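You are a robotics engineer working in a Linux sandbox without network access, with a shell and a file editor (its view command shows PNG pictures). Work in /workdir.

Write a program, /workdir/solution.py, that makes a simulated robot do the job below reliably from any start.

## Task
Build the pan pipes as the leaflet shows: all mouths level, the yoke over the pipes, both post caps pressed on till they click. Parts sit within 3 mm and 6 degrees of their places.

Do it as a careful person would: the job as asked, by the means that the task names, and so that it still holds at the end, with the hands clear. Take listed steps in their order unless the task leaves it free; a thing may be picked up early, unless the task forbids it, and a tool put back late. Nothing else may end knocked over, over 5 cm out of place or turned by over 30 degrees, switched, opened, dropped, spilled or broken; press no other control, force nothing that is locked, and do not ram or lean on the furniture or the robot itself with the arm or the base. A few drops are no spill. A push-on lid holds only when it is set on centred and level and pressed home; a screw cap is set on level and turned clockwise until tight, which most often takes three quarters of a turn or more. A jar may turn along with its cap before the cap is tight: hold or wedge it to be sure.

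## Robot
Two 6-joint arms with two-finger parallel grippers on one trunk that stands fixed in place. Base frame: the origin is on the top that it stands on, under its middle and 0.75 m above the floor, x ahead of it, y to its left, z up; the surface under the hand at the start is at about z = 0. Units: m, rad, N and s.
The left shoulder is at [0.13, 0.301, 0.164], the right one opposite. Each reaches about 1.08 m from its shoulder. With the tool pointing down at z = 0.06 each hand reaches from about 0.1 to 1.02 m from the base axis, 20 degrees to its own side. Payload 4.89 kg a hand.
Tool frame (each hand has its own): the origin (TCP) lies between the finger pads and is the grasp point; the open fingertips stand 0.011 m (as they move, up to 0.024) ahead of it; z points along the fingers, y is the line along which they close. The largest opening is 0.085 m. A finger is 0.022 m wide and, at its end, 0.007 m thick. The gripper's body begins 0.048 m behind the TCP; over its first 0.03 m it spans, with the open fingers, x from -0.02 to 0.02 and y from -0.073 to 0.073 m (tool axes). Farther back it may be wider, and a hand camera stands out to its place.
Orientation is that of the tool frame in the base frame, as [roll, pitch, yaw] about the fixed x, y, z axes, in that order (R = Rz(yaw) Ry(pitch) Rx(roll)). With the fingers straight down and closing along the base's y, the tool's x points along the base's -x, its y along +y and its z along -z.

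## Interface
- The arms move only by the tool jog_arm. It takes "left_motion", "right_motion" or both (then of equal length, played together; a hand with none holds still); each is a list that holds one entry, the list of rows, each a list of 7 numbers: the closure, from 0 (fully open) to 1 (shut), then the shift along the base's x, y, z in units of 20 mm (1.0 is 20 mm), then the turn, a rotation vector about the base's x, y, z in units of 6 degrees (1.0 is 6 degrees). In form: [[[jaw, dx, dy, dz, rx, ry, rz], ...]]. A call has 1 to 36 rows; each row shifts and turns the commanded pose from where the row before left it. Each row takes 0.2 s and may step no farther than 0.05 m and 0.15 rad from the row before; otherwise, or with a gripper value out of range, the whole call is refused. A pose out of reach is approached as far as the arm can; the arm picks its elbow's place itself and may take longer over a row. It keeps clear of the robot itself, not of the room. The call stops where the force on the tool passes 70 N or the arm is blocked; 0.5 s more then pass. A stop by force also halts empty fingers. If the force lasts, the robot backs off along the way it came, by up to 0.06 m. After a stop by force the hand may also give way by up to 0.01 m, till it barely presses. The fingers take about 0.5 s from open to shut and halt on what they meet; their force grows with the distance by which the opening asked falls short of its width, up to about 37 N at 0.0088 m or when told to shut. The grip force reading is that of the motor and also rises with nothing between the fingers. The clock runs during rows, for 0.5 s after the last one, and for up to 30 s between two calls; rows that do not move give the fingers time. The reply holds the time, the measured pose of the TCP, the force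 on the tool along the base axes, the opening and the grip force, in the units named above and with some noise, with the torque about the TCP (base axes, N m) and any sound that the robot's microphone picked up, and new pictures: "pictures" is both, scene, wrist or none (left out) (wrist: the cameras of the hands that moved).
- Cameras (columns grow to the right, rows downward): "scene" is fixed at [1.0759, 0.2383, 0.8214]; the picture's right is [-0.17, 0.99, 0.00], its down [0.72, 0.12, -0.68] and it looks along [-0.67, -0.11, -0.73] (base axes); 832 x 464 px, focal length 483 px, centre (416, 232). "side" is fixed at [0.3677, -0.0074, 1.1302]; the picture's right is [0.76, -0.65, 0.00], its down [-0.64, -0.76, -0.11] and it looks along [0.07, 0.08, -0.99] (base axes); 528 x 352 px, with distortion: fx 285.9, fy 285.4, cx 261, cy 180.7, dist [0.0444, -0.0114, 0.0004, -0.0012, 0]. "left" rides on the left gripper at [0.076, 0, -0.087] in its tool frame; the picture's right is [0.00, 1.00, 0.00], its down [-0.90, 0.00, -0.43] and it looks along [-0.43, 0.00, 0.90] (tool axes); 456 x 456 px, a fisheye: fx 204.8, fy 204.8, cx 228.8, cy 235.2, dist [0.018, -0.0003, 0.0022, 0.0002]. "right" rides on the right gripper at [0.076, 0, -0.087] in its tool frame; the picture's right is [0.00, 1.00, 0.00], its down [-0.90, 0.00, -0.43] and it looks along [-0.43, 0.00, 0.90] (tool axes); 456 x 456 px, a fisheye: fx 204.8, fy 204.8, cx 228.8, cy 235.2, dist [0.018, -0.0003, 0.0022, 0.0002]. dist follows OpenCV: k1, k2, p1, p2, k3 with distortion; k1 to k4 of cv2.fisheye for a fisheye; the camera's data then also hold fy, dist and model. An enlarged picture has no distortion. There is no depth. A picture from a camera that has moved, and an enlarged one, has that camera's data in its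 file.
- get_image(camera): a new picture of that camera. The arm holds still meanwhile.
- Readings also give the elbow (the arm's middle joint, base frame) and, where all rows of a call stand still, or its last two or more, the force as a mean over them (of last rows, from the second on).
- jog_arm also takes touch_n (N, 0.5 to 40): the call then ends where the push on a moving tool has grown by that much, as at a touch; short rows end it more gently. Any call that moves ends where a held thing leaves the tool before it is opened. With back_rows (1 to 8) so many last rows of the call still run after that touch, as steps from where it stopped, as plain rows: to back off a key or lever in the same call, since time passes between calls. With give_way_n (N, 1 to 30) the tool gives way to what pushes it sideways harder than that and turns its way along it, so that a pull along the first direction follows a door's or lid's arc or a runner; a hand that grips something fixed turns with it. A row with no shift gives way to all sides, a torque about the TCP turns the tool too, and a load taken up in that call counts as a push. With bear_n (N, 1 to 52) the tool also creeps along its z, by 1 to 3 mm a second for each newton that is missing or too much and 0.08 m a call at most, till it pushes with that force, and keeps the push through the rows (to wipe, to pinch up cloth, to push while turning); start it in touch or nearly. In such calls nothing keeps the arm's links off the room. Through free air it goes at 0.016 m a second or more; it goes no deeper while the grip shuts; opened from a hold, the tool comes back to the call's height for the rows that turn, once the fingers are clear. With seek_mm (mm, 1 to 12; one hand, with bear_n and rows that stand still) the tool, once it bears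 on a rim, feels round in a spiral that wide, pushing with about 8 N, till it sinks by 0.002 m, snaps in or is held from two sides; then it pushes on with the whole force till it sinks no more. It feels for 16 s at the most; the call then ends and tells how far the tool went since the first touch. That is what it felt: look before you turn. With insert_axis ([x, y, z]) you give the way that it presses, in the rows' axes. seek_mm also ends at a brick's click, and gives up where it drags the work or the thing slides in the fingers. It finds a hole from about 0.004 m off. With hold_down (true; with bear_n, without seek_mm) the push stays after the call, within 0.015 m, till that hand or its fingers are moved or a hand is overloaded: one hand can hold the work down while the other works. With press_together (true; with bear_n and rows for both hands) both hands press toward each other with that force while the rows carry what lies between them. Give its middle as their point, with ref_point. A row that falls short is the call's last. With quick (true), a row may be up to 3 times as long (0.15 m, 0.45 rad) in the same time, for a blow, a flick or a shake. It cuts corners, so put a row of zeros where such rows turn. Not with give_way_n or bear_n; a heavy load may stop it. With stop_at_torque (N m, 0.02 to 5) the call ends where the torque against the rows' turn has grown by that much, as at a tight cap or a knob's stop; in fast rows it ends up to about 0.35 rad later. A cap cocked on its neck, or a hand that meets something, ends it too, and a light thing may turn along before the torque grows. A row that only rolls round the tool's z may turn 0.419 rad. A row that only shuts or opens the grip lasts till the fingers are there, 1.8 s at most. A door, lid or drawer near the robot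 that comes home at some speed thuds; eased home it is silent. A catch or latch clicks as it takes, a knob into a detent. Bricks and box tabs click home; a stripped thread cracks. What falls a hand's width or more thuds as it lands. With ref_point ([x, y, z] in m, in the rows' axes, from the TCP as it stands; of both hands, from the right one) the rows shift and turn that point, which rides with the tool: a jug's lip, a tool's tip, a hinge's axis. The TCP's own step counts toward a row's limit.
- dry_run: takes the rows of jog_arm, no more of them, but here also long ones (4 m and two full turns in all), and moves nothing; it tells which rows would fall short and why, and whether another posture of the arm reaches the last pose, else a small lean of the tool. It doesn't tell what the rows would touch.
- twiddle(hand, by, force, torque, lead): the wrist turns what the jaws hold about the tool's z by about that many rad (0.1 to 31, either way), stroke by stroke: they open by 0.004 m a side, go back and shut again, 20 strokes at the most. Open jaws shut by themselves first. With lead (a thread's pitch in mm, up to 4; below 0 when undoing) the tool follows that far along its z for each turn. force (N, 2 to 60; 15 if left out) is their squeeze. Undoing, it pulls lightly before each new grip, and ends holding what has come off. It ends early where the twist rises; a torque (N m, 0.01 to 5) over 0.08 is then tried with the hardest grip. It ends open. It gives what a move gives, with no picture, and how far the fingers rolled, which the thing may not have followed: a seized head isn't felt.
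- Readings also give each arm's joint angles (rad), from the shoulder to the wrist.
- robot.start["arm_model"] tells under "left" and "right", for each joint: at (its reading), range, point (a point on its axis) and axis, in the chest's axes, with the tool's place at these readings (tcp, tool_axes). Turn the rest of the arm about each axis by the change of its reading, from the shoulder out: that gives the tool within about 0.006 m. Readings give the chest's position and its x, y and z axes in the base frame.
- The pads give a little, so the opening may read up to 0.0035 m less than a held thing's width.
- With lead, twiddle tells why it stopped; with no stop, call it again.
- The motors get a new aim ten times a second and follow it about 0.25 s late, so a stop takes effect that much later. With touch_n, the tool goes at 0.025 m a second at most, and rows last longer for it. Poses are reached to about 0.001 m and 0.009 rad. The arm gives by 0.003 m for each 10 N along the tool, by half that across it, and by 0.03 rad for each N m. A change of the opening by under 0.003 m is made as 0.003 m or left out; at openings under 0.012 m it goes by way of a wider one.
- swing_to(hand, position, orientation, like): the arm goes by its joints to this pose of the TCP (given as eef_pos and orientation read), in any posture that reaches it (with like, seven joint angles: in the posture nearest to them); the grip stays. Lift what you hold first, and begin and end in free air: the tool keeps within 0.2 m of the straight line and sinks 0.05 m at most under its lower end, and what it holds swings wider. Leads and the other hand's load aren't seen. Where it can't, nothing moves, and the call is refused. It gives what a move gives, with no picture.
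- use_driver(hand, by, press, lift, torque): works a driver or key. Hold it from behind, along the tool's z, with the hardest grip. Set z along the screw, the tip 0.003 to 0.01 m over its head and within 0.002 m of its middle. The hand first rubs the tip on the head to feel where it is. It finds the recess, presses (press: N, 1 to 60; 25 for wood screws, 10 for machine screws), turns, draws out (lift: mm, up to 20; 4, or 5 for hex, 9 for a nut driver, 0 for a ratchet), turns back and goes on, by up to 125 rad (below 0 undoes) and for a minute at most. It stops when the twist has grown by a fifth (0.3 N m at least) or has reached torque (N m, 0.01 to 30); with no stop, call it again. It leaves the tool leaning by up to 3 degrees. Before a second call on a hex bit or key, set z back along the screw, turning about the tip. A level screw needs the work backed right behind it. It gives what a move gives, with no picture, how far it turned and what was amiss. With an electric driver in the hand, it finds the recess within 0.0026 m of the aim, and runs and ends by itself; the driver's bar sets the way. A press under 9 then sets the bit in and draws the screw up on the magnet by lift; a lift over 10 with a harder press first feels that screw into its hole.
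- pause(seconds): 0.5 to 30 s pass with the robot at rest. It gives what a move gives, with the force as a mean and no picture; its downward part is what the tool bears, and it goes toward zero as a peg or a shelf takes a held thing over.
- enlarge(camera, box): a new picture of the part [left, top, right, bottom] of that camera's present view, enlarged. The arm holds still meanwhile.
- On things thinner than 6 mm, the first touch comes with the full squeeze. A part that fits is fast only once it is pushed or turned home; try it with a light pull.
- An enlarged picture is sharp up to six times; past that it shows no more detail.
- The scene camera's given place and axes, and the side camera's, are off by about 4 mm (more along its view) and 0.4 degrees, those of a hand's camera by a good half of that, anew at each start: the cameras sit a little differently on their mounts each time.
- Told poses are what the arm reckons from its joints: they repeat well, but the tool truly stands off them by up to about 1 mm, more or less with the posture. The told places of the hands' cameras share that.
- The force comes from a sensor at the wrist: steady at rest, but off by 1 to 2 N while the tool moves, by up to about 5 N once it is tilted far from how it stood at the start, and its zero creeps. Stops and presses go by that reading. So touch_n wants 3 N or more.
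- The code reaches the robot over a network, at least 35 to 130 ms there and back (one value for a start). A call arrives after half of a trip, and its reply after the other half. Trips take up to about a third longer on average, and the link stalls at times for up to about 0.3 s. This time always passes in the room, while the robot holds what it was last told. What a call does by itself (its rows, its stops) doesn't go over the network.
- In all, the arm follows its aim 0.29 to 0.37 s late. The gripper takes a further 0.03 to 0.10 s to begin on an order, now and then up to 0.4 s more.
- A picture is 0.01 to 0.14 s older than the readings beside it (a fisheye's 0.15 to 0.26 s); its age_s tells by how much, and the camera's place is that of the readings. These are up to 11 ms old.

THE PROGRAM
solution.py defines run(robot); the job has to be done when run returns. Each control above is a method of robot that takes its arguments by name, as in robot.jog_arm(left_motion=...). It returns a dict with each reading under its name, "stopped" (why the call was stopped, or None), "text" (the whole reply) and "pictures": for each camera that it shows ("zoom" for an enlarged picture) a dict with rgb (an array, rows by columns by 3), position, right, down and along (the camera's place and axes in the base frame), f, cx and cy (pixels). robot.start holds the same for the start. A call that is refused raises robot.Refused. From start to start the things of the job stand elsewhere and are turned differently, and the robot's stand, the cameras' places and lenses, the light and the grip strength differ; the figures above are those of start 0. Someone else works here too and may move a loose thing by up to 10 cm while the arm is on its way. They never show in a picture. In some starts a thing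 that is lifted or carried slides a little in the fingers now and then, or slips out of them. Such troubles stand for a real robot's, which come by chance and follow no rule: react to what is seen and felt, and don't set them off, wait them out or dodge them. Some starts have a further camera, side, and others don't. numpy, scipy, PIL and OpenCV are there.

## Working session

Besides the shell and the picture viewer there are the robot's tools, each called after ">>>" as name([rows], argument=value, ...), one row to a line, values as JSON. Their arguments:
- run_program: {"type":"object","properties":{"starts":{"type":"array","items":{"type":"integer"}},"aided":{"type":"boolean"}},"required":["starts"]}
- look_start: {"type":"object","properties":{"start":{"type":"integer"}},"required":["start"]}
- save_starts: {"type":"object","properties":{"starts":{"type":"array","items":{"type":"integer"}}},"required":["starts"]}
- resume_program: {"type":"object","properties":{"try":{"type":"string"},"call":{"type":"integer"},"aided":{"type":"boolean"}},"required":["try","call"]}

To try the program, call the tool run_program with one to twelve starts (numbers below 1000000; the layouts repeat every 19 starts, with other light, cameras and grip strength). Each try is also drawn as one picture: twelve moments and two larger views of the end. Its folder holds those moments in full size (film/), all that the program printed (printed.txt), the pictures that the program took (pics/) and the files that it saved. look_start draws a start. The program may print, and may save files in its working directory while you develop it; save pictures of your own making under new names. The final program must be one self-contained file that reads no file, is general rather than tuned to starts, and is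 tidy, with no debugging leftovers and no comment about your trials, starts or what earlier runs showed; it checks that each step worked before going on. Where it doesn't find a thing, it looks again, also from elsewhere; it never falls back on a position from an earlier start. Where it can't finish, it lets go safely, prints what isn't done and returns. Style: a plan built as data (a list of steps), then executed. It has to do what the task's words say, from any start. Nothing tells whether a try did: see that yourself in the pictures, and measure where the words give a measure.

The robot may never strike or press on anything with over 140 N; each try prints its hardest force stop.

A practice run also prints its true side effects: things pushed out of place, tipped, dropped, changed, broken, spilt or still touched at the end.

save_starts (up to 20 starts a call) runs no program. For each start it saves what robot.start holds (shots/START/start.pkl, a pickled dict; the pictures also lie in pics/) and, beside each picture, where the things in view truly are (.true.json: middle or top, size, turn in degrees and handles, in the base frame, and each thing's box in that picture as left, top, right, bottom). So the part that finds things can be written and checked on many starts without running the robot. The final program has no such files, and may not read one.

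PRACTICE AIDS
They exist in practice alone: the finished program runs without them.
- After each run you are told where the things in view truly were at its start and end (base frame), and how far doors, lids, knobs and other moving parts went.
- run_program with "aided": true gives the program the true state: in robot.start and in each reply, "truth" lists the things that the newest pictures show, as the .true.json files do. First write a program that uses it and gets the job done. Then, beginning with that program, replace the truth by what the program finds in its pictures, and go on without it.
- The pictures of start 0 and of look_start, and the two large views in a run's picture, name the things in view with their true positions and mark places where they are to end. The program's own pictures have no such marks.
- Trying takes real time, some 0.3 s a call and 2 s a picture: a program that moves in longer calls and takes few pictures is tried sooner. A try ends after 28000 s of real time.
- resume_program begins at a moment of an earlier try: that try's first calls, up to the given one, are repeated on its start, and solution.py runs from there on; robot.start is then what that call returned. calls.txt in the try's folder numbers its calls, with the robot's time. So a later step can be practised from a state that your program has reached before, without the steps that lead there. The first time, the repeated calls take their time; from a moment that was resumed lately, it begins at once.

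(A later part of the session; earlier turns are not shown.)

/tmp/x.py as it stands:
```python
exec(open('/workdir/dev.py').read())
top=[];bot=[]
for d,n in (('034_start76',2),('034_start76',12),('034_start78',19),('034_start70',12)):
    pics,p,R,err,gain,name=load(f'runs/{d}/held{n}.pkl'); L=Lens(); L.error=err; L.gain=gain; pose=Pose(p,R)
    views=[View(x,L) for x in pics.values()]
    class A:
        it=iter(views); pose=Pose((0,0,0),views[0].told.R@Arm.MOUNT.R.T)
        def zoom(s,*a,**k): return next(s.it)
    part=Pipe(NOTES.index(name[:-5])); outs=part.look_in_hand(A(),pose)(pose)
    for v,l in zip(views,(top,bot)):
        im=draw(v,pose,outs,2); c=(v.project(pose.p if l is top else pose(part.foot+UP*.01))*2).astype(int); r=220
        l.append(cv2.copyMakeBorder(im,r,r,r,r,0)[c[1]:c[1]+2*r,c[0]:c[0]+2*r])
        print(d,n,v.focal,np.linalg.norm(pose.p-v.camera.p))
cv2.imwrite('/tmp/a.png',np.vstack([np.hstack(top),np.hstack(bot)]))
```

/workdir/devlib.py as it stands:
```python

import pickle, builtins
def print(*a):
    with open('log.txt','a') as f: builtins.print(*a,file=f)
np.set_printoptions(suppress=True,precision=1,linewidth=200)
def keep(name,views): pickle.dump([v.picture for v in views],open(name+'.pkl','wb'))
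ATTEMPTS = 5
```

```bash
cd /workdir; wc -l src/*; cat build.sh; cat dev/t2.py
```

```text
   49 src/a_head.py
  258 src/b_view.py
  203 src/c_arm.py
  246 src/d_find.py
  362 src/e_parts.py
  645 src/f_job.py
   41 src/g_run.py
 1804 total
#!/bin/bash
# build.sh            -> final, dev lines stripped
# build.sh dev/x.py   -> dev build with logging and the override
if [ -n "$1" ]; then cat /workdir/src/*.py /workdir/devlib.py "$1" > /workdir/solution.py
else cat /workdir/src/*.py | grep -v '# dev$' > /workdir/solution.py; fi
python3 -m py_compile /workdir/solution.py
RESUME = None
def run(robot):
    import traceback
    job=Job.__new__(Job); first=0
    class P(pickle.Pickler):
        def persistent_id(s,o):
            if o is robot: return 'robot'
            if isinstance(o,type) and o.__name__ in globals() and globals()[o.__name__] is o and o.__module__==Job.__module__: return o.__name__
        def reducer_override(s,o):
            if type(o).__module__==Job.__module__ and not isinstance(o,type): return (object.__new__,(type(o),),o.__dict__)
            return NotImplemented
    class U(pickle.Unpickler):
        def persistent_load(s,k): return robot if k=='robot' else globals()[k]
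    if RESUME:
        first=RESUME[1]; job.__dict__.update(U(open(f'/workdir/runs/{RESUME[0]}/state{first}.pkl','rb')).load())
    else: job.__init__(robot)
    try:
        for n,step in list(enumerate(PLAN))[first:]:
            try:
                P(open(f'state{n}.pkl','wb')).dump(dict(job.__dict__))
            except Exception as e: print('nostate',repr(e))
            print("STEP",n,step[0],job.arms[0].readings['time'])
            if not perform(job,*step):
                print("GAVE UP"); job.let_go(); return
        print("DONE", job.arms[0].readings['time'])
    except Exception:
        print(traceback.format_exc())
```

```bash
cd /workdir && cat src/a_head.py src/c_arm.py src/g_run.py devlib.py
```

```text
"""Builds the pan pipes: nine pipes from the longest to the shortest, the yoke, the two post caps.

The hand cameras find the parts and are calibrated on the spot. Each part is measured again where
it lies and once more in the fingers, by fitting its outline to the picture's edges.
"""
import collections
import functools
import itertools

import cv2
import numpy as np
from scipy import ndimage
from scipy.optimize import least_squares, linear_sum_assignment
from scipy.spatial import cKDTree
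from scipy.spatial.transform import Rotation

# ---------------------------------------------------------------- the kit (m)

BOARD_HALF = np.array([0.40, 0.17])
BOARD_TOP, BORDER = 0.009, 0.006
HOLDER_HALF, HOLDER_TOP = 0.016, 0.031

NOTES = ("do", "re", "mi", "fa", "sol", "la", "si", "high do", "high re")
LENGTHS = 0.16388 * 2 ** (-np.array([0, 2, 4, 5, 7, 9, 11, 12, 14]) / 12) + 0.010
PIPE_RADIUS, BORE_RADIUS = 0.008, 0.0059

# The frame's origin lies under its middle on the table; its x runs from the lowest socket to the highest.
FRAME_HALF, FRAME_PLATE = np.array([0.125, 0.04]), 0.022
PITCH, STEP_HALF = 0.0205, 0.014
SOCKET_X = PITCH * np.arange(-4, 5)
SOCKET_RADIUS, SOCKET_DEPTH = 0.0082, 0.018
MOUTH_LEVEL = 0.197
RIMS = np.c_[SOCKET_X, np.zeros(9), MOUTH_LEVEL - LENGTHS + SOCKET_DEPTH]
POST_X, POST_RADIUS, SHOULDER = 0.106, 0.007, 0.155
PIN_RADIUS, PIN_TOP = 0.0029, 0.172

# A part's origin is the middle of its top; its z points up.
YOKE_HALF, YOKE_THICK, YOKE_REST = np.array([0.118, 0.016]), 0.008, 0.029
YOKE_CORNERS = np.array(list(itertools.product(*zip(-YOKE_HALF, YOKE_HALF), (-YOKE_THICK, 0))))
YOKE_HOLE, PIN_HOLE = 0.0093, 0.0037
CAP_RADIUS, CAP_HEIGHT = 0.008, 0.015

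# ---------------------------------------------------------------- the hand (m, tool axes)

OPENING, FINGERTIP, WRIST_RADIUS = 0.085, 0.024, 0.07
CAMERA_PLACE = np.array([0.0754, 0.0, -0.087])
CAMERA_PITCH = 0.445


# ---------------------------------------------------------------- arms

class Trouble(Exception):
    """A step did not work out."""


def tool_axes(heading, tilt=0.0):
    """Fingers down, the camera on the heading's side; a tilt swings the fingers toward that side."""
    return turn(UP * heading) @ np.diag([1.0, -1.0, -1.0]) @ turn([0, tilt, 0])


def heading_of(axes):
    return np.arctan2(axes[0, 1], -axes[1, 1]) % (2 * np.pi)


def tilt_of(axes):
    return np.arctan2(axes[2, 0], -axes[2, 2])


def clipped(v, most):
    return v * min(1.0, most / max(np.linalg.norm(v), 1e-12))


class Arm:
    """One arm with its gripper and camera; it keeps track of the commanded pose."""

    MOUNT = Pose(CAMERA_PLACE, turn([0, -CAMERA_PITCH, 0]) @ turn(UP * np.pi / 2))
    JOINTS = [0, 1, 3, 4, 5, 6]

    def __init__(self, robot, side, readings):
        self.robot, self.side, self.readings = robot, side, readings
        self.lens = Lens()
        self.fisheye = robot.start["pictures"][side]
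        self.aim, self.jaw, self.holding, self.clicks = self.pose, 0.0, False, 0
        model = robot.start["arm_model"][side]
        chest = Pose(readings["chest position"], np.array(readings["chest axes"]).T)
        self.rest = np.array(model["at"])[self.JOINTS]
        self.limits = np.array(model["range"])[self.JOINTS]
        self.points = chest(np.array(model["point"])[self.JOINTS])
        self.axes = unit(np.array(model["axis"])[self.JOINTS] @ chest.R.T)
        self.tool = chest * Pose(model["tcp"], Rotation.from_matrix(np.array(model["tool_axes"]).T).as_matrix())
        self.base = self.points[0] * [1, 1, 0]

    # -- readings

    def read(self, name):
        return np.array(self.readings[f"{self.side}_{name}"])

    @property
    def pose(self):
        return Pose(self.read("eef_pos"), Rotation.from_euler("xyz", self.read("orientation")).as_matrix())

    @property
    def width(self):
        return float(self.read("grip_width"))

    # -- kinematics

    def chain(self, angles):
        """The tool's pose, and a point and the axis of each joint."""
        moved, points, axes = Pose(), [], []
        for point, axis, angle in zip(self.points, self.axes, angles - self.rest):
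            points.append(moved(point))
            axes.append(moved.R @ axis)
            spin = turn(axis * angle)
            moved = moved * Pose(point - spin @ point, spin)
        return moved * self.tool, np.array(points), np.array(axes)

    def solve(self, goal):
        """Joint angles for the pose in the present posture, or None where there are none."""
        angles = self.rest.copy()
        for waypoint in self.route(self.tool, goal, 0.1, 0.4, sweep=True) + [goal] * 6:
            tool, points, axes = self.chain(angles)
            miss = np.r_[waypoint.p - tool.p, turn_of(waypoint.R @ tool.R.T)]
            slope = np.r_[np.cross(axes, tool.p - points).T, axes.T]
            angles += clipped(np.linalg.solve(slope.T @ slope + 1e-5 * np.eye(6), slope.T @ miss), 0.9)
        inside = (angles > self.limits[:, 0] + 0.1) & (angles < self.limits[:, 1] - 0.1)
        return angles if np.linalg.norm(miss) < 1e-3 and inside.all() and angles[2] > 0.3 else None

    def links(self, angles):
        """Points along the middle of the forearm and the wrist."""
        joints = self.chain(angles)[1][2:]
        return np.vstack([np.linspace(a, b, 12) for a, b in zip(joints, joints[1:])])

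    def route(self, start, goal, step, swing, sweep=False):
        """Evenly spaced poses up to the goal: on a straight line, or sweeping round the arm's base."""
        headings = heading_of(start.R), heading_of(goal.R)
        leans = [turn(-UP * h) @ pose.R for h, pose in zip(headings, (start, goal))]
        lean = turn_of(leans[1] @ leans[0].T)
        a, b = (complex(*(pose.p - self.base)[:2]) for pose in (start, goal))
        arc = np.angle(b / a)
        length = np.linalg.norm(goal.p - start.p)
        if sweep:
            length = np.linalg.norm([arc * max(abs(a), abs(b)), abs(b) - abs(a), goal.p[2] - start.p[2]])
        angle = np.hypot(headings[1] - headings[0], np.linalg.norm(lean))
        count = int(max(1, np.ceil(length / step), np.ceil(angle / swing)))
        poses = []
        for t in np.arange(1, count + 1) / count:
            p = start.p + t * (goal.p - start.p)
            if sweep:
                c = (abs(a) + t * (abs(b) - abs(a))) * np.exp(1j * (np.angle(a) + t * arc))
                p[:2] = self.base[:2] + [c.real, c.imag]
            poses.append(Pose(p, turn(UP * (headings[0] + t * (headings[1] - headings[0]))) @ turn(t * lean) @ leans[0]))
        return poses

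    def rows(self, poses):
        return [[float(v) for v in (self.jaw, *((b.p - a.p) / 0.02), *(turn_of(b.R @ a.R.T) / np.radians(6)))]
                for a, b in zip([self.aim] + poses, poses)]

    # -- motion

    def follow(self, poses, **options):
        """Runs through the poses, one a row; returns the last reply."""
        for first in range(0, len(poses), 36):
            part = poses[first:first + 36]
            reply = self.robot.jog_arm(**{f"{self.side}_motion": [self.rows(part)]}, **options)
            self.readings.update(reply)
            self.clicks += any(sound in str(reply.get("heard")) for sound in ("snap", "click"))
            if reply.get("heard"): print("   HEARD", reply["heard"], reply["time"], self.pose.p * 1000)  # dev
            if reply["stopped"]: print("   STOP", reply["time"], self.pose.p * 1000, (self.pose.p - poses[-1].p) * 1000, self.read("contact_force"), self.read("wrist_torque") * 100)  # dev
            now = self.pose
            if reply["stopped"] or "bear_n" in options:
                nearest = min(part, key=lambda q: np.linalg.norm(q.p - now.p) + np.linalg.norm(turn_of(q.R @ now.R.T)))
                self.aim = Pose(now.p, nearest.R)
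            else:
                self.aim = part[-1]
            # The arm rests within a small band round its command; what lies beyond is the command's own drift.
            self.aim = Pose(now.p + clipped(self.aim.p - now.p, 0.0012),
                            turn(clipped(turn_of(self.aim.R @ now.R.T), 0.008)) @ now.R)
            if self.holding and self.width < 0.010:
                self.holding = False
                print("   SLIP", reply["time"], self.pose.p * 1000, reply["stopped"])  # dev
                raise Trouble("the part slipped out of the fingers")
            if reply["stopped"]:
                break
        return reply

    def path(self, goals, step=0.035, sweep=False):
        poses = [self.aim]
        for goal in goals:
            poses += self.route(poses[-1], goal, step, 0.13, sweep)
        return poses[1:]

    def move(self, *goals, step=0.035, sweep=False, **options):
        """Moves through free air and comes to rest."""
        for _ in range(3):
            reply = self.follow(self.path(goals, step, sweep) + [goals[-1]] * 4, **options)
            if reply["stopped"]:
                break
            if np.linalg.norm(self.pose.p - goals[-1].p) < 0.002:
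                return
            print("   again", (self.pose.p - goals[-1].p) * 1000)  # dev
            goals = goals[-1:]
        raise Trouble(f"the {self.side} hand fell short: {reply['stopped'] or 'out of reach'}")

    def rise(self, height):
        """Lifts the hand to the height: straight up, or slanting off the base where the arm is in its own way."""
        top, outward = self.aim.shifted(UP * max(height - self.aim.p[2], 0)), unit((self.aim.p - self.base) * [1, 1, 0])
        goals = [top.shifted(outward * distance) for distance in (0, 0.02, 0.04, 0.06)]
        self.move(next((goal for goal in goals if not self.objection(goal)), top))

    def travel(self, goal, height):
        """Rises to the height, sweeps over to the goal and comes down on it."""
        self.move(*self.arch(goal, height), sweep=True)

    def arch(self, goal, height):
        return [Pose([*pose.p[:2], max(height, pose.p[2])], pose.R) for pose in (self.aim, goal)] + [goal]

    def set_opening(self, width):
        self.jaw = float(np.clip(1 - width / OPENING, 0, 1))
        self.holding = self.holding and width == 0
        self.follow([self.aim] * 3)

    def objection(self, *goals):
        """Why the arm could not go through the goals from here, or None."""
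        poses = [self.aim]
        for goal in goals:
            poses += self.route(poses[-1], goal, 0.15, 0.6, True)
        reply = self.robot.dry_run(**{f"{self.side}_motion": [self.rows(poses[1:])]})
        return reply.get(f"{self.side} hand would fall short")

    # -- camera

    def look(self):
        return View(self.robot.get_image(camera=self.side)["pictures"][self.side], self.lens)

    def zoom(self, points, margin=0.008):
        """An enlarged picture that holds the points."""
        camera = self.pose * self.MOUNT
        whole = View({**self.fisheye, "position": camera.p, "right": camera.R[:, 0],
                      "down": camera.R[:, 1], "along": camera.R[:, 2]}, self.lens)
        u = whole.project((np.atleast_2d(points)[:, None] + ring(margin, n=8)).reshape(-1, 3))
        low = np.clip(np.floor(u.min(0)), 0, whole.size - 16)
        high = np.clip(np.ceil(u.max(0)), low + 16, whole.size)
        reply = self.robot.enlarge(camera=self.side, box=[int(v) for v in (*low, *high)])
        return View(reply["pictures"]["zoom"], self.lens)

    def camera_over(self, point, height, heading):
        """The tool pose that puts the camera straight over the point, the TCP at the height."""
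        axes = tool_axes(heading)
        return Pose([*(np.array(point)[:2] - (axes @ CAMERA_PLACE)[:2]), height], axes)


# ---------------------------------------------------------------- the plan

ATTEMPTS = 8

PLAN = [
    ("find the board", Job.locate_board),
    ("find the frame and the parts", Job.locate_kit),
    *[(f"set in the {note} pipe", Job.fit_pipe, index) for index, note in enumerate(NOTES)],
    ("lay the yoke over the pipes", Job.fit_yoke),
    ("put on the first cap", Job.fit_cap, -1),
    ("press the first cap till it clicks", Job.press_cap, -1),
    ("put on the second cap", Job.fit_cap, 1),
    ("press the second cap till it clicks", Job.press_cap, 1),
    ("lift the hand clear", Job.withdraw),
]


def perform(job, name, action, *arguments):
    """Carries out one step, looking round anew after each failure; tells whether it worked."""
    for attempt in range(ATTEMPTS):
        try:
            if attempt:
                job.recover()
            action(job, *arguments)
            return True
        except (Trouble, job.robot.Refused) as trouble:
            print(f"Trying to {name}: {trouble}.")
    return False


def run(robot):
    job = Job(robot)
    for number, step in enumerate(PLAN):
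        if not perform(job, *step):
            try:
                job.let_go()
            except (Trouble, robot.Refused) as trouble:
                print(f"Letting go: {trouble}.")
            print("Not done:", "; ".join(name for name, *_ in PLAN[number:]))
            return
    print("The pan pipes are built.")

import pickle, builtins
def print(*a):
    with open('log.txt','a') as f: builtins.print(*a,file=f)
np.set_printoptions(suppress=True,precision=1,linewidth=200)
def keep(name,views): pickle.dump([v.picture for v in views],open(name+'.pkl','wb'))
ATTEMPTS = 5
```

```bash
cd /workdir && sed -n 1,340p src/f_job.py
```

```text
# ---------------------------------------------------------------- the job

SAFE_HEIGHT = 0.26
TWIST = 0.06 * np.array([1, 2, 1, 0, -1, -2, -1, 0])
ASIDES = 0.001 * np.array([(0, 0, 0), (-1, 0, 0), (1, 0, 0), (0, -1, 0), (0, 1, 0)])
ENDS = (-1, 1)
SLIDE = 0.032
CLUTTER_HEIGHT, CLUTTER_GAP = 0.12, 0.03

Grasp = collections.namedtuple("Grasp", "cost heading tilt gape tool")


class Job:
    """What is known of the room, and the steps that build the pan pipes."""

    def __init__(self, robot):
        self.robot, readings = robot, dict(robot.start)
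        self.arms = [Arm(robot, side, readings) for side in ("left", "right")]
        self.arm, self.board, self.frame, self.held, self.grip = self.arms[0], None, None, None, None
        self.pipes, self.yoke, self.caps = [Pipe(i) for i in range(len(NOTES))], Yoke(), {end: Cap(end) for end in ENDS}
        self.parts = [*self.pipes, self.yoke, *self.caps.values()]
        self.stands, self.glints, self.surveys, self.disturbed = np.zeros((0, 3)), [], 0, False

    def home(self, part):
        return self.frame * part.place

    def outward(self, end):
        """The heading from the frame's middle toward that end."""
        return (self.frame.yaw + (end < 0) * np.pi) % (2 * np.pi)

    def obstacles(self, but=None):
        poses = {part: self.home(part) if part.fitted else part.pose for part in self.parts if part is not but}
        return np.vstack([self.stands, self.frame(frame_body())]
                         + [pose(part.body) for part, pose in poses.items() if pose is not None])

    def landmarks(self):
        """Points on all known things but the frame's plate, on which a lost part may lie."""
        points = self.obstacles()
        return points[(abs(self.frame.inverse()(points)) > (*FRAME_HALF + 0.001, FRAME_PLATE + 0.001)).any(1)]

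    def cruise(self):
        """The height at which the hand, and what it holds, passes over everything."""
        hang = 0 if self.held is None else np.linalg.norm(self.grip(self.held.foot))
        return max(SAFE_HEIGHT, MOUTH_LEVEL + 0.015 + hang)

    def overhang(self, tool, gape):
        """How far the hand reaches into the space round the board, where other things may stand."""
        points = tool(hand_points(gape))
        beyond = (abs(self.board.inverse()(points)[:, :2]) - BOARD_HALF).max(1)
        return np.minimum(beyond - CLUTTER_GAP, CLUTTER_HEIGHT - points[:, 2]).max(initial=0)

    # -- getting to know the room

    def locate_board(self):
        views = [View(picture, Lens()) for picture in self.robot.start["pictures"].values()]
        self.board = find_board(views)
        for arm in self.arms:
            if self.board is None:
                arm.travel(Pose((0.42, 0.7 * arm.base[1], 0.37), tool_axes(np.pi)), 0.37)
                views.append(arm.look())
                self.board = find_board(views[-2:])
        if self.board is None:
            raise Trouble("the board with the kit is not to be seen")
        self.arm, idle = sorted(self.arms, key=lambda arm: np.linalg.norm(arm.base - self.board.p))
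        idle.travel(Pose(idle.base + (0.2, 0.5 * np.sign(idle.base[1]), 0.33), tool_axes(np.pi)), 0.33)

    def survey(self, lanes=(0, 0.075)):
        """Pictures of the whole board from a zigzag of stations on two lanes, which are other ones each time."""
        arm, shift, height = self.arm, 0.05 * np.sin(2 * self.surveys), max(0.28, self.cruise())
        stations = [self.board((x + shift, 0, 0)) + (lanes[(k + self.surveys) % 2], 0, 0)
                    for k, x in enumerate(np.linspace(-0.36, 0.36, 7))]
        if np.linalg.norm(stations[0] - arm.pose.p) > np.linalg.norm(stations[-1] - arm.pose.p):
            stations.reverse()
        self.surveys, views = self.surveys + 1, []
        for station in stations:
            goals = [arm.camera_over(place, height, np.pi) for place in np.linspace(station, self.board.p, 10)]
            arm.travel(next((goal for goal in goals if arm.solve(goal) is not None), goals[-1]), height)
            views.append(arm.look())
        keep(f"survey{self.surveys}", views)  # dev
        return views

    def place_frame(self, views):
        frame = find_frame(views, self.board, any(part.fitted for part in self.parts), self.frame and self.frame.yaw)
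        if frame is None:
            raise Trouble("the frame is not to be seen")
        self.frame = frame

    def locate_kit(self):
        """Finds the frame and the parts that are not fitted yet."""
        views = self.survey()
        if not self.arm.lens.calibrated:
            balance(views, self.board)
            self.place_frame(views)
            mouth = find_pipes(views, self.board, self.frame, LENGTHS)[0]
            if mouth is None:
                raise Trouble("the longest pipe is not to be seen")
            self.calibrate(mouth, floor_at(self.board, mouth) + LENGTHS[0])
            self.board = fit_board(views, self.board)
            print("board", self.board.p * 1000, np.degrees(self.board.yaw))  # dev
        self.place_frame(views)
        self.measure_frame()
        if self.held is None:
            self.place_parts(views)

    def lost(self, kind):
        return [part for part in self.parts if isinstance(part, kind) and not part.fitted and part.pose is None]

    def place_parts(self, views):
        """Finds the loose parts anew, but for the pipes that still stand where they were."""
        for part in self.parts:
            if part.handled and not part.fitted:
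                self.look_again(part)
            elif not isinstance(part, Pipe):
                part.pose = None
        if self.lost(Yoke):
            self.yoke.pose = find_yoke(views, self.board, self.frame)
            self.note_stand(self.yoke)
        if self.lost(Pipe):
            self.place_standing_pipes(views)
        if self.lost(Pipe):
            self.place_fallen_pipes(views + self.survey((-0.125, 0.125)))
        self.place_caps(views)

    def note_stand(self, part):
        """Adds to the obstacles what the part rests in till it is first taken."""
        if part.pose is not None and not part.handled:
            yaw = part.pose.yaw if part is self.yoke else self.board.yaw
            self.stands = np.vstack([self.stands, Pose.flat(part.pose.p * [1, 1, 0], yaw)(part.STAND)])

    def place_standing_pipes(self, views):
        pipes, others = self.lost(Pipe), [pipe.pose for pipe in self.pipes if pipe.pose is not None]
        for pipe, mouth in zip(pipes, find_pipes(views, self.board, self.frame, [pipe.height for pipe in pipes], others)):
            if mouth is not None:
                pipe.pose = Pose([*mouth[:2], floor_at(self.board, mouth) + pipe.height])
                self.note_stand(pipe)
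                if pipe.handled:
                    self.examine(pipe)

    def place_fallen_pipes(self, views):
        for pipe in self.lost(Pipe):
            pickle.dump(([v.picture for v in views], self.arm.lens.error, self.arm.lens.gain, self.board.p, self.board.R, self.landmarks(), pipe.name), open(f"fall{self.surveys}.pkl", "wb"))  # dev
            pipe.pose = find_fallen_pipe(views, self.board, self.landmarks(), pipe.height)
            if pipe.pose is not None:
                self.examine(pipe)

    def place_caps(self, views):
        """Lists the golden spots that may be caps, each at the height of what it stands on, and hands out the best."""
        known, self.glints = self.landmarks(), []
        contours = self.caps[1].contours(views, cKDTree(known))
        for top in find_caps(views, self.board, self.frame, known)[:5]:
            seen, _ = fit_pose(Pose(top), lambda pose: [in_clear(edge, pose) for edge in contours(pose)],
                               [0.004, 0.004, 0.006, 0, 0, 0], (0.006, 0.004, 0.003))
            on_frame = (abs(self.frame.inverse()(seen.p)[:2]) < FRAME_HALF).all()
            self.glints.append(Pose([*seen.p[:2], CAP_HEIGHT + (FRAME_PLATE if on_frame else floor_at(self.board, seen.p))]))
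        print("glints", [g.p * 1000 for g in self.glints])  # dev
        for cap in self.lost(Cap):
            cap.pose = self.glints.pop(0) if self.glints else None

    def calibrate(self, mouth, height):
        """Learns how the camera sits on the hand, by looking at one pipe's mouth from many sides."""
        arm, lens = self.arm, self.arm.lens
        mouth, sights = np.array([*mouth[:2], height]), []

        def solve():
            def misses(x):
                lens.error = x[:6]
                spread = [(view.project([*x[6:], height]) - pixel) / view.focal * np.linalg.norm(view.told.p - mouth)
                          for view, pixel in sights]
                return np.r_[np.concatenate(spread) / 0.0003, x[:3] / 0.004, x[3:6] / 0.005]

            fit = least_squares(misses, np.r_[lens.error, mouth[:2]], x_scale=0.001, loss="soft_l1", f_scale=2.0)
            mouth[:2] = fit.x[6:]
            return np.abs(misses(fit.x)[:-6]) * 0.0003

        for heading, rise, ahead, aside in ((180, 0.06, 0.04, 0), (180, 0.16, 0.07, 0.06), (90, 0.16, 0, -0.06),
                                            (90, 0.05, 0.08, 0), (180, 0.05, 0, -0.04), (270, 0.17, 0.08, -0.06),
                                            (270, 0.16, 0, 0.05), (270, 0.05, 0.08, 0.04), (270, 0.05, 0, 0)):
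            axes = tool_axes(np.radians(heading))
            goal = Pose(mouth + UP * rise - axes @ (ahead, aside, 0), axes)
            if arm.solve(goal) is None or arm.objection(*arm.arch(goal, height + 0.05)):
                continue
            arm.travel(goal, height + 0.05)
            view = arm.zoom(mouth, 0.03)
            seen = spot_mouth(view, mouth, 0.02)
            if seen is not None:
                sights.append((view, view.project(seen)))
                misses = solve()
        keep("calib", [v for v, _ in sights])  # dev
        if sights: print("calib", len(sights), lens.error * 1000, misses * 1000, mouth * 1000)  # dev
        if len(sights) < 6 or np.median(misses) > 0.0005:
            lens.error = np.zeros(6)
            raise Trouble("the camera could not be calibrated")
        lens.calibrated = True

    def frame_outlines(self, view, frame, sockets, ends):
        """The edges of these sockets and pins, or of the pipes' mouths where the sockets are filled."""
        return [pin_outline(view, frame, end, self.yoke.fitted) for end in ends if not self.caps[end].fitted] + [
            mouth_outline(view, frame, self.pipes[i].place.p) if self.pipes[i].fitted else socket_outline(view, frame, i)
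            for i in sockets]

    def measure_frame(self):
        arm, height, heading, views = self.arm, self.cruise(), self.outward(1), []
        marks = np.array([pipe.place.p if pipe.fitted else rim for pipe, rim in zip(self.pipes, RIMS)])
        for end, aside in ((-1, 0.04), (-1, -0.04), (1, -0.04), (1, 0.04)):
            arm.travel(arm.camera_over(self.frame((0.07 * end, aside, 0)), height, heading), height)
            points = [(end * POST_X, 0, PIN_TOP), *marks[[4 + end * i for i in (1, 2, 3, 4)]]]
            views.append((end, arm.zoom(self.frame(points), 0.016)))

        def outlines(sockets):
            return lambda frame: [edge for end, view in views for edge in self.frame_outlines(
                view, frame, [i for i in sockets if end * (i - 4) > 0], [end])]

        keep(f"frame{self.surveys}", [v for _, v in views])  # dev
        filled = [i for i, pipe in enumerate(self.pipes) if pipe.fitted]
        frame, _ = fit_pose(self.frame, outlines(filled), [0.01, 0.01, 0, 0, 0, 0.05], (0.007, 0.005, 0.003, 0.002, 0.001))
        frame, share = fit_pose(frame, outlines(range(9)), [0.002, 0.002, 0, 0, 0, 0.01], (0.001, 0.0007), snug=0.0006)
        print("frame", frame.p * 1000, np.degrees(frame.yaw), round(share, 2))  # dev
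        if share < 0.5:
            raise Trouble("the frame could not be measured")
        self.frame = frame

    def sight_frame(self, sockets, ends):
        """Corrects the frame's place by how these sockets and pins show from where the hand is."""
        view = self.arm.zoom(self.frame([*RIMS[sockets], *[(end * POST_X, 0, PIN_TOP) for end in ends]]), 0.016)
        for reaches in ((0.0012, 0.0009, 0.0007), (0.003, 0.002, 0.001, 0.0007)):
            frame, share = fit_pose(self.frame, lambda f: self.frame_outlines(view, f, sockets, ends),
                                    [0.002, 0.002, 0, 0, 0, 0], reaches)
            print("  frame", (frame.p - self.frame.p) * 1000, round(share, 2))  # dev
            if share > 0.35:
                self.frame = frame
                return
        raise Trouble("the frame is not where it was")

    # -- taking and carrying

    def grasps(self, part, approaches, floor):
        """The grasps of the part that stay above the floor and touch nothing else, be the fingers open or shut."""
        obstacles = self.obstacles(part)
        if floor == 0:
            rims = [rectangle(BOARD_HALF - inset, BOARD_TOP, 0.003) for inset in np.arange(0, 0.05, 0.003)]
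            obstacles = np.vstack([obstacles, self.board(np.vstack([rectangle(BOARD_HALF, 0.004, 0.003), *rims]))])
        obstacles = obstacles[np.linalg.norm((obstacles - part.middle)[:, :2], axis=1) < 0.3]
        to_pass = np.vstack([obstacles, part.pose(part.body)]) if part.askew else obstacles
        for cost, heading, tilt in approaches:
            for rank, tool in enumerate(part.grasps(floor, heading, tilt)):
                shut = clearance(tool, part.WIDTH, obstacles)
                rooms = {gape: min(shut, clearance(tool, gape, to_pass)) for gape in (part.GAPE, part.WIDTH + 0.008)}
                for gape, room in rooms.items():
                    if room > 0.0005:
                        cramp = 0.001 / room + 0.002 / (gape - part.WIDTH) + (20 + 80 * part.askew) * self.overhang(tool, gape)
                        yield Grasp(cost + 0.05 * rank + cramp, heading, tilt, gape, tool)
                if rooms[part.GAPE] > 0.007:
                    break

    def attainable(self, tool, obstacles, height):
        """Whether the arm gets to the pose by way of the height, its wrist clear of the obstacles."""
        angles = self.arm.solve(tool)
        return (angles is not None and obstacles.query(self.arm.links(angles))[0].min() > WRIST_RADIUS
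                and not self.arm.objection(*self.arm.arch(tool, height)))

    def spot(self, part, reach):
        """Corrects the part's pose by a close look; returns how far it was off."""
        before, part.pose = part.pose, part.spot(self.arm, reach)
        if part.pose is None:
            raise Trouble(f"the {part.name} is not where it was")
        return np.linalg.norm(part.pose.p - before.p)

    def examine(self, part):
        """Finds how a part that may have fallen lies, if it is there, by looking from the sides where least hides it."""
        arm, obstacles, views = self.arm, cKDTree(self.obstacles(part)), []
        line = part.pose(np.linspace((0, 0, 0), part.foot, 9))
        stations = [arm.camera_over(part.middle + offset, SAFE_HEIGHT, np.pi)
                    for offset in [*ring(0.1, n=8)[[0, 4, 2, 6, 1, 5, 3, 7]], 0]]
        for goal in sorted(stations, key=lambda goal: -in_sight(goal(CAMERA_PLACE), line + UP * 0.004, obstacles).sum()):
            near_board = (abs(self.board.inverse()(goal.p)[:2]) < BOARD_HALF + 0.13).all()
            if len(views) < 4 and near_board and self.attainable(goal, obstacles, SAFE_HEIGHT):
                arm.travel(goal, SAFE_HEIGHT)
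                views.append(arm.zoom(line, 0.03))
        keep(f"exam{arm.readings['time']:.0f}", views)  # dev
        pose, share = part.attitude(views, obstacles) if views else (None, 0)
        on_floor, top = part.pose.lean < 0.001, part.pose.p[2]
        part.pose = pose if share > 0.4 else None
        if part.pose is not None and not part.askew:
            part.pose = Pose([*pose.p[:2], top if on_floor else pose.p[2]])

    def best_grasp(self, part, approaches, wanted, floor):
        """The grasp that the arm can get to, as upright and as near the wanted heading as may be; or None."""
        obstacles = cKDTree(self.obstacles(part))
        options = sorted(self.grasps(part, approaches, floor),
                         key=lambda grasp: grasp.cost + 0.1 * abs(wrap(grasp.heading - wanted)))
        return next((grasp for grasp in options if self.attainable(grasp.tool, obstacles, SAFE_HEIGHT)), None)

    def hover(self, part, wanted, floor):
        """Brings the hand over the part and looks closely; returns the grasp to go down to, or None if there is none."""
        for _ in range(3):
            rough = self.best_grasp(part, part.approaches(), wanted, floor)
            if rough is None:
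                return None
            print(" grasp", part.name, round(np.degrees(rough.heading)), round(np.degrees(rough.tilt)), round(rough.cost, 2), floor * 1000, rough.gape * 1000)  # dev
            self.arm.jaw = 1 - part.GAPE / OPENING
            self.arm.travel(rough.tool.shifted(UP * (part.BITE + 0.02)), SAFE_HEIGHT)
            self.spot(part, 0.02)
            approach = min(part.approaches(), key=lambda way: abs(wrap(way[1] - rough.heading)) + abs(way[2] - rough.tilt))
            grasp = self.best_grasp(part, [approach], wanted, floor)
            if grasp is not None:
                return grasp
        return None

    def straddle(self, part, wanted, floor):
        """Brings the open fingers round the part, their tips above the floor; False where the arm can't get there."""
        arm, grasp = self.arm, self.hover(part, wanted, floor)
        if grasp is None:
            return False
        arm.jaw = 1 - grasp.gape / OPENING
        arm.move(grasp.tool.shifted(UP * (part.BITE + 0.01)))
        if arm.follow(arm.path([grasp.tool]) + [grasp.tool] * 4, touch_n=8)["stopped"]:
            tips = [arm.pose(block((-0.011, s * grasp.gape / 2, FINGERTIP), (0.011, s * (grasp.gape / 2 + 0.015), FINGERTIP)))
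                    for s in ENDS]
            self.stands = np.vstack([self.stands, *tips])
            raise Trouble(f"something lies in the way beside the {part.name}")
        if self.spot(part, 0.005) > 0.003:
            raise Trouble(f"the {part.name} has moved")
        return True

    def straddle_at_edge(self, part, wanted):
        """Straddles a part that leaves no room for a finger beside the board's edge; a cap is first pushed off that edge."""
        arm = self.arm
        inward = arm.base - part.pose.p
        if floor_at(self.board, part.middle) or not self.straddle(part, np.arctan2(inward[1], inward[0]), SKIM):
            raise Trouble(f"the {part.name} is out of reach")
        if not isinstance(part, Cap):
            return
        way = max((arm.aim.R[:, 1] * (sign, sign, 0) for sign in (-1, 1)),
                  key=lambda way: (abs(self.board.inverse()(part.pose.p + 0.01 * way)[:2]) - BOARD_HALF).max())
        arm.move(arm.aim.shifted(way * (SLIDE + (arm.width - part.WIDTH) / 2)), step=0.004, touch_n=8)
        part.pose = part.pose.shifted(way * SLIDE)
        arm.move(arm.aim.shifted(-way * 0.005), arm.aim.shifted(UP * 0.03 - way * 0.005))
        self.spot(part, 0.02)
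        if not self.straddle(part, wanted, 0.0):
            raise Trouble(f"the {part.name} is out of reach")
```

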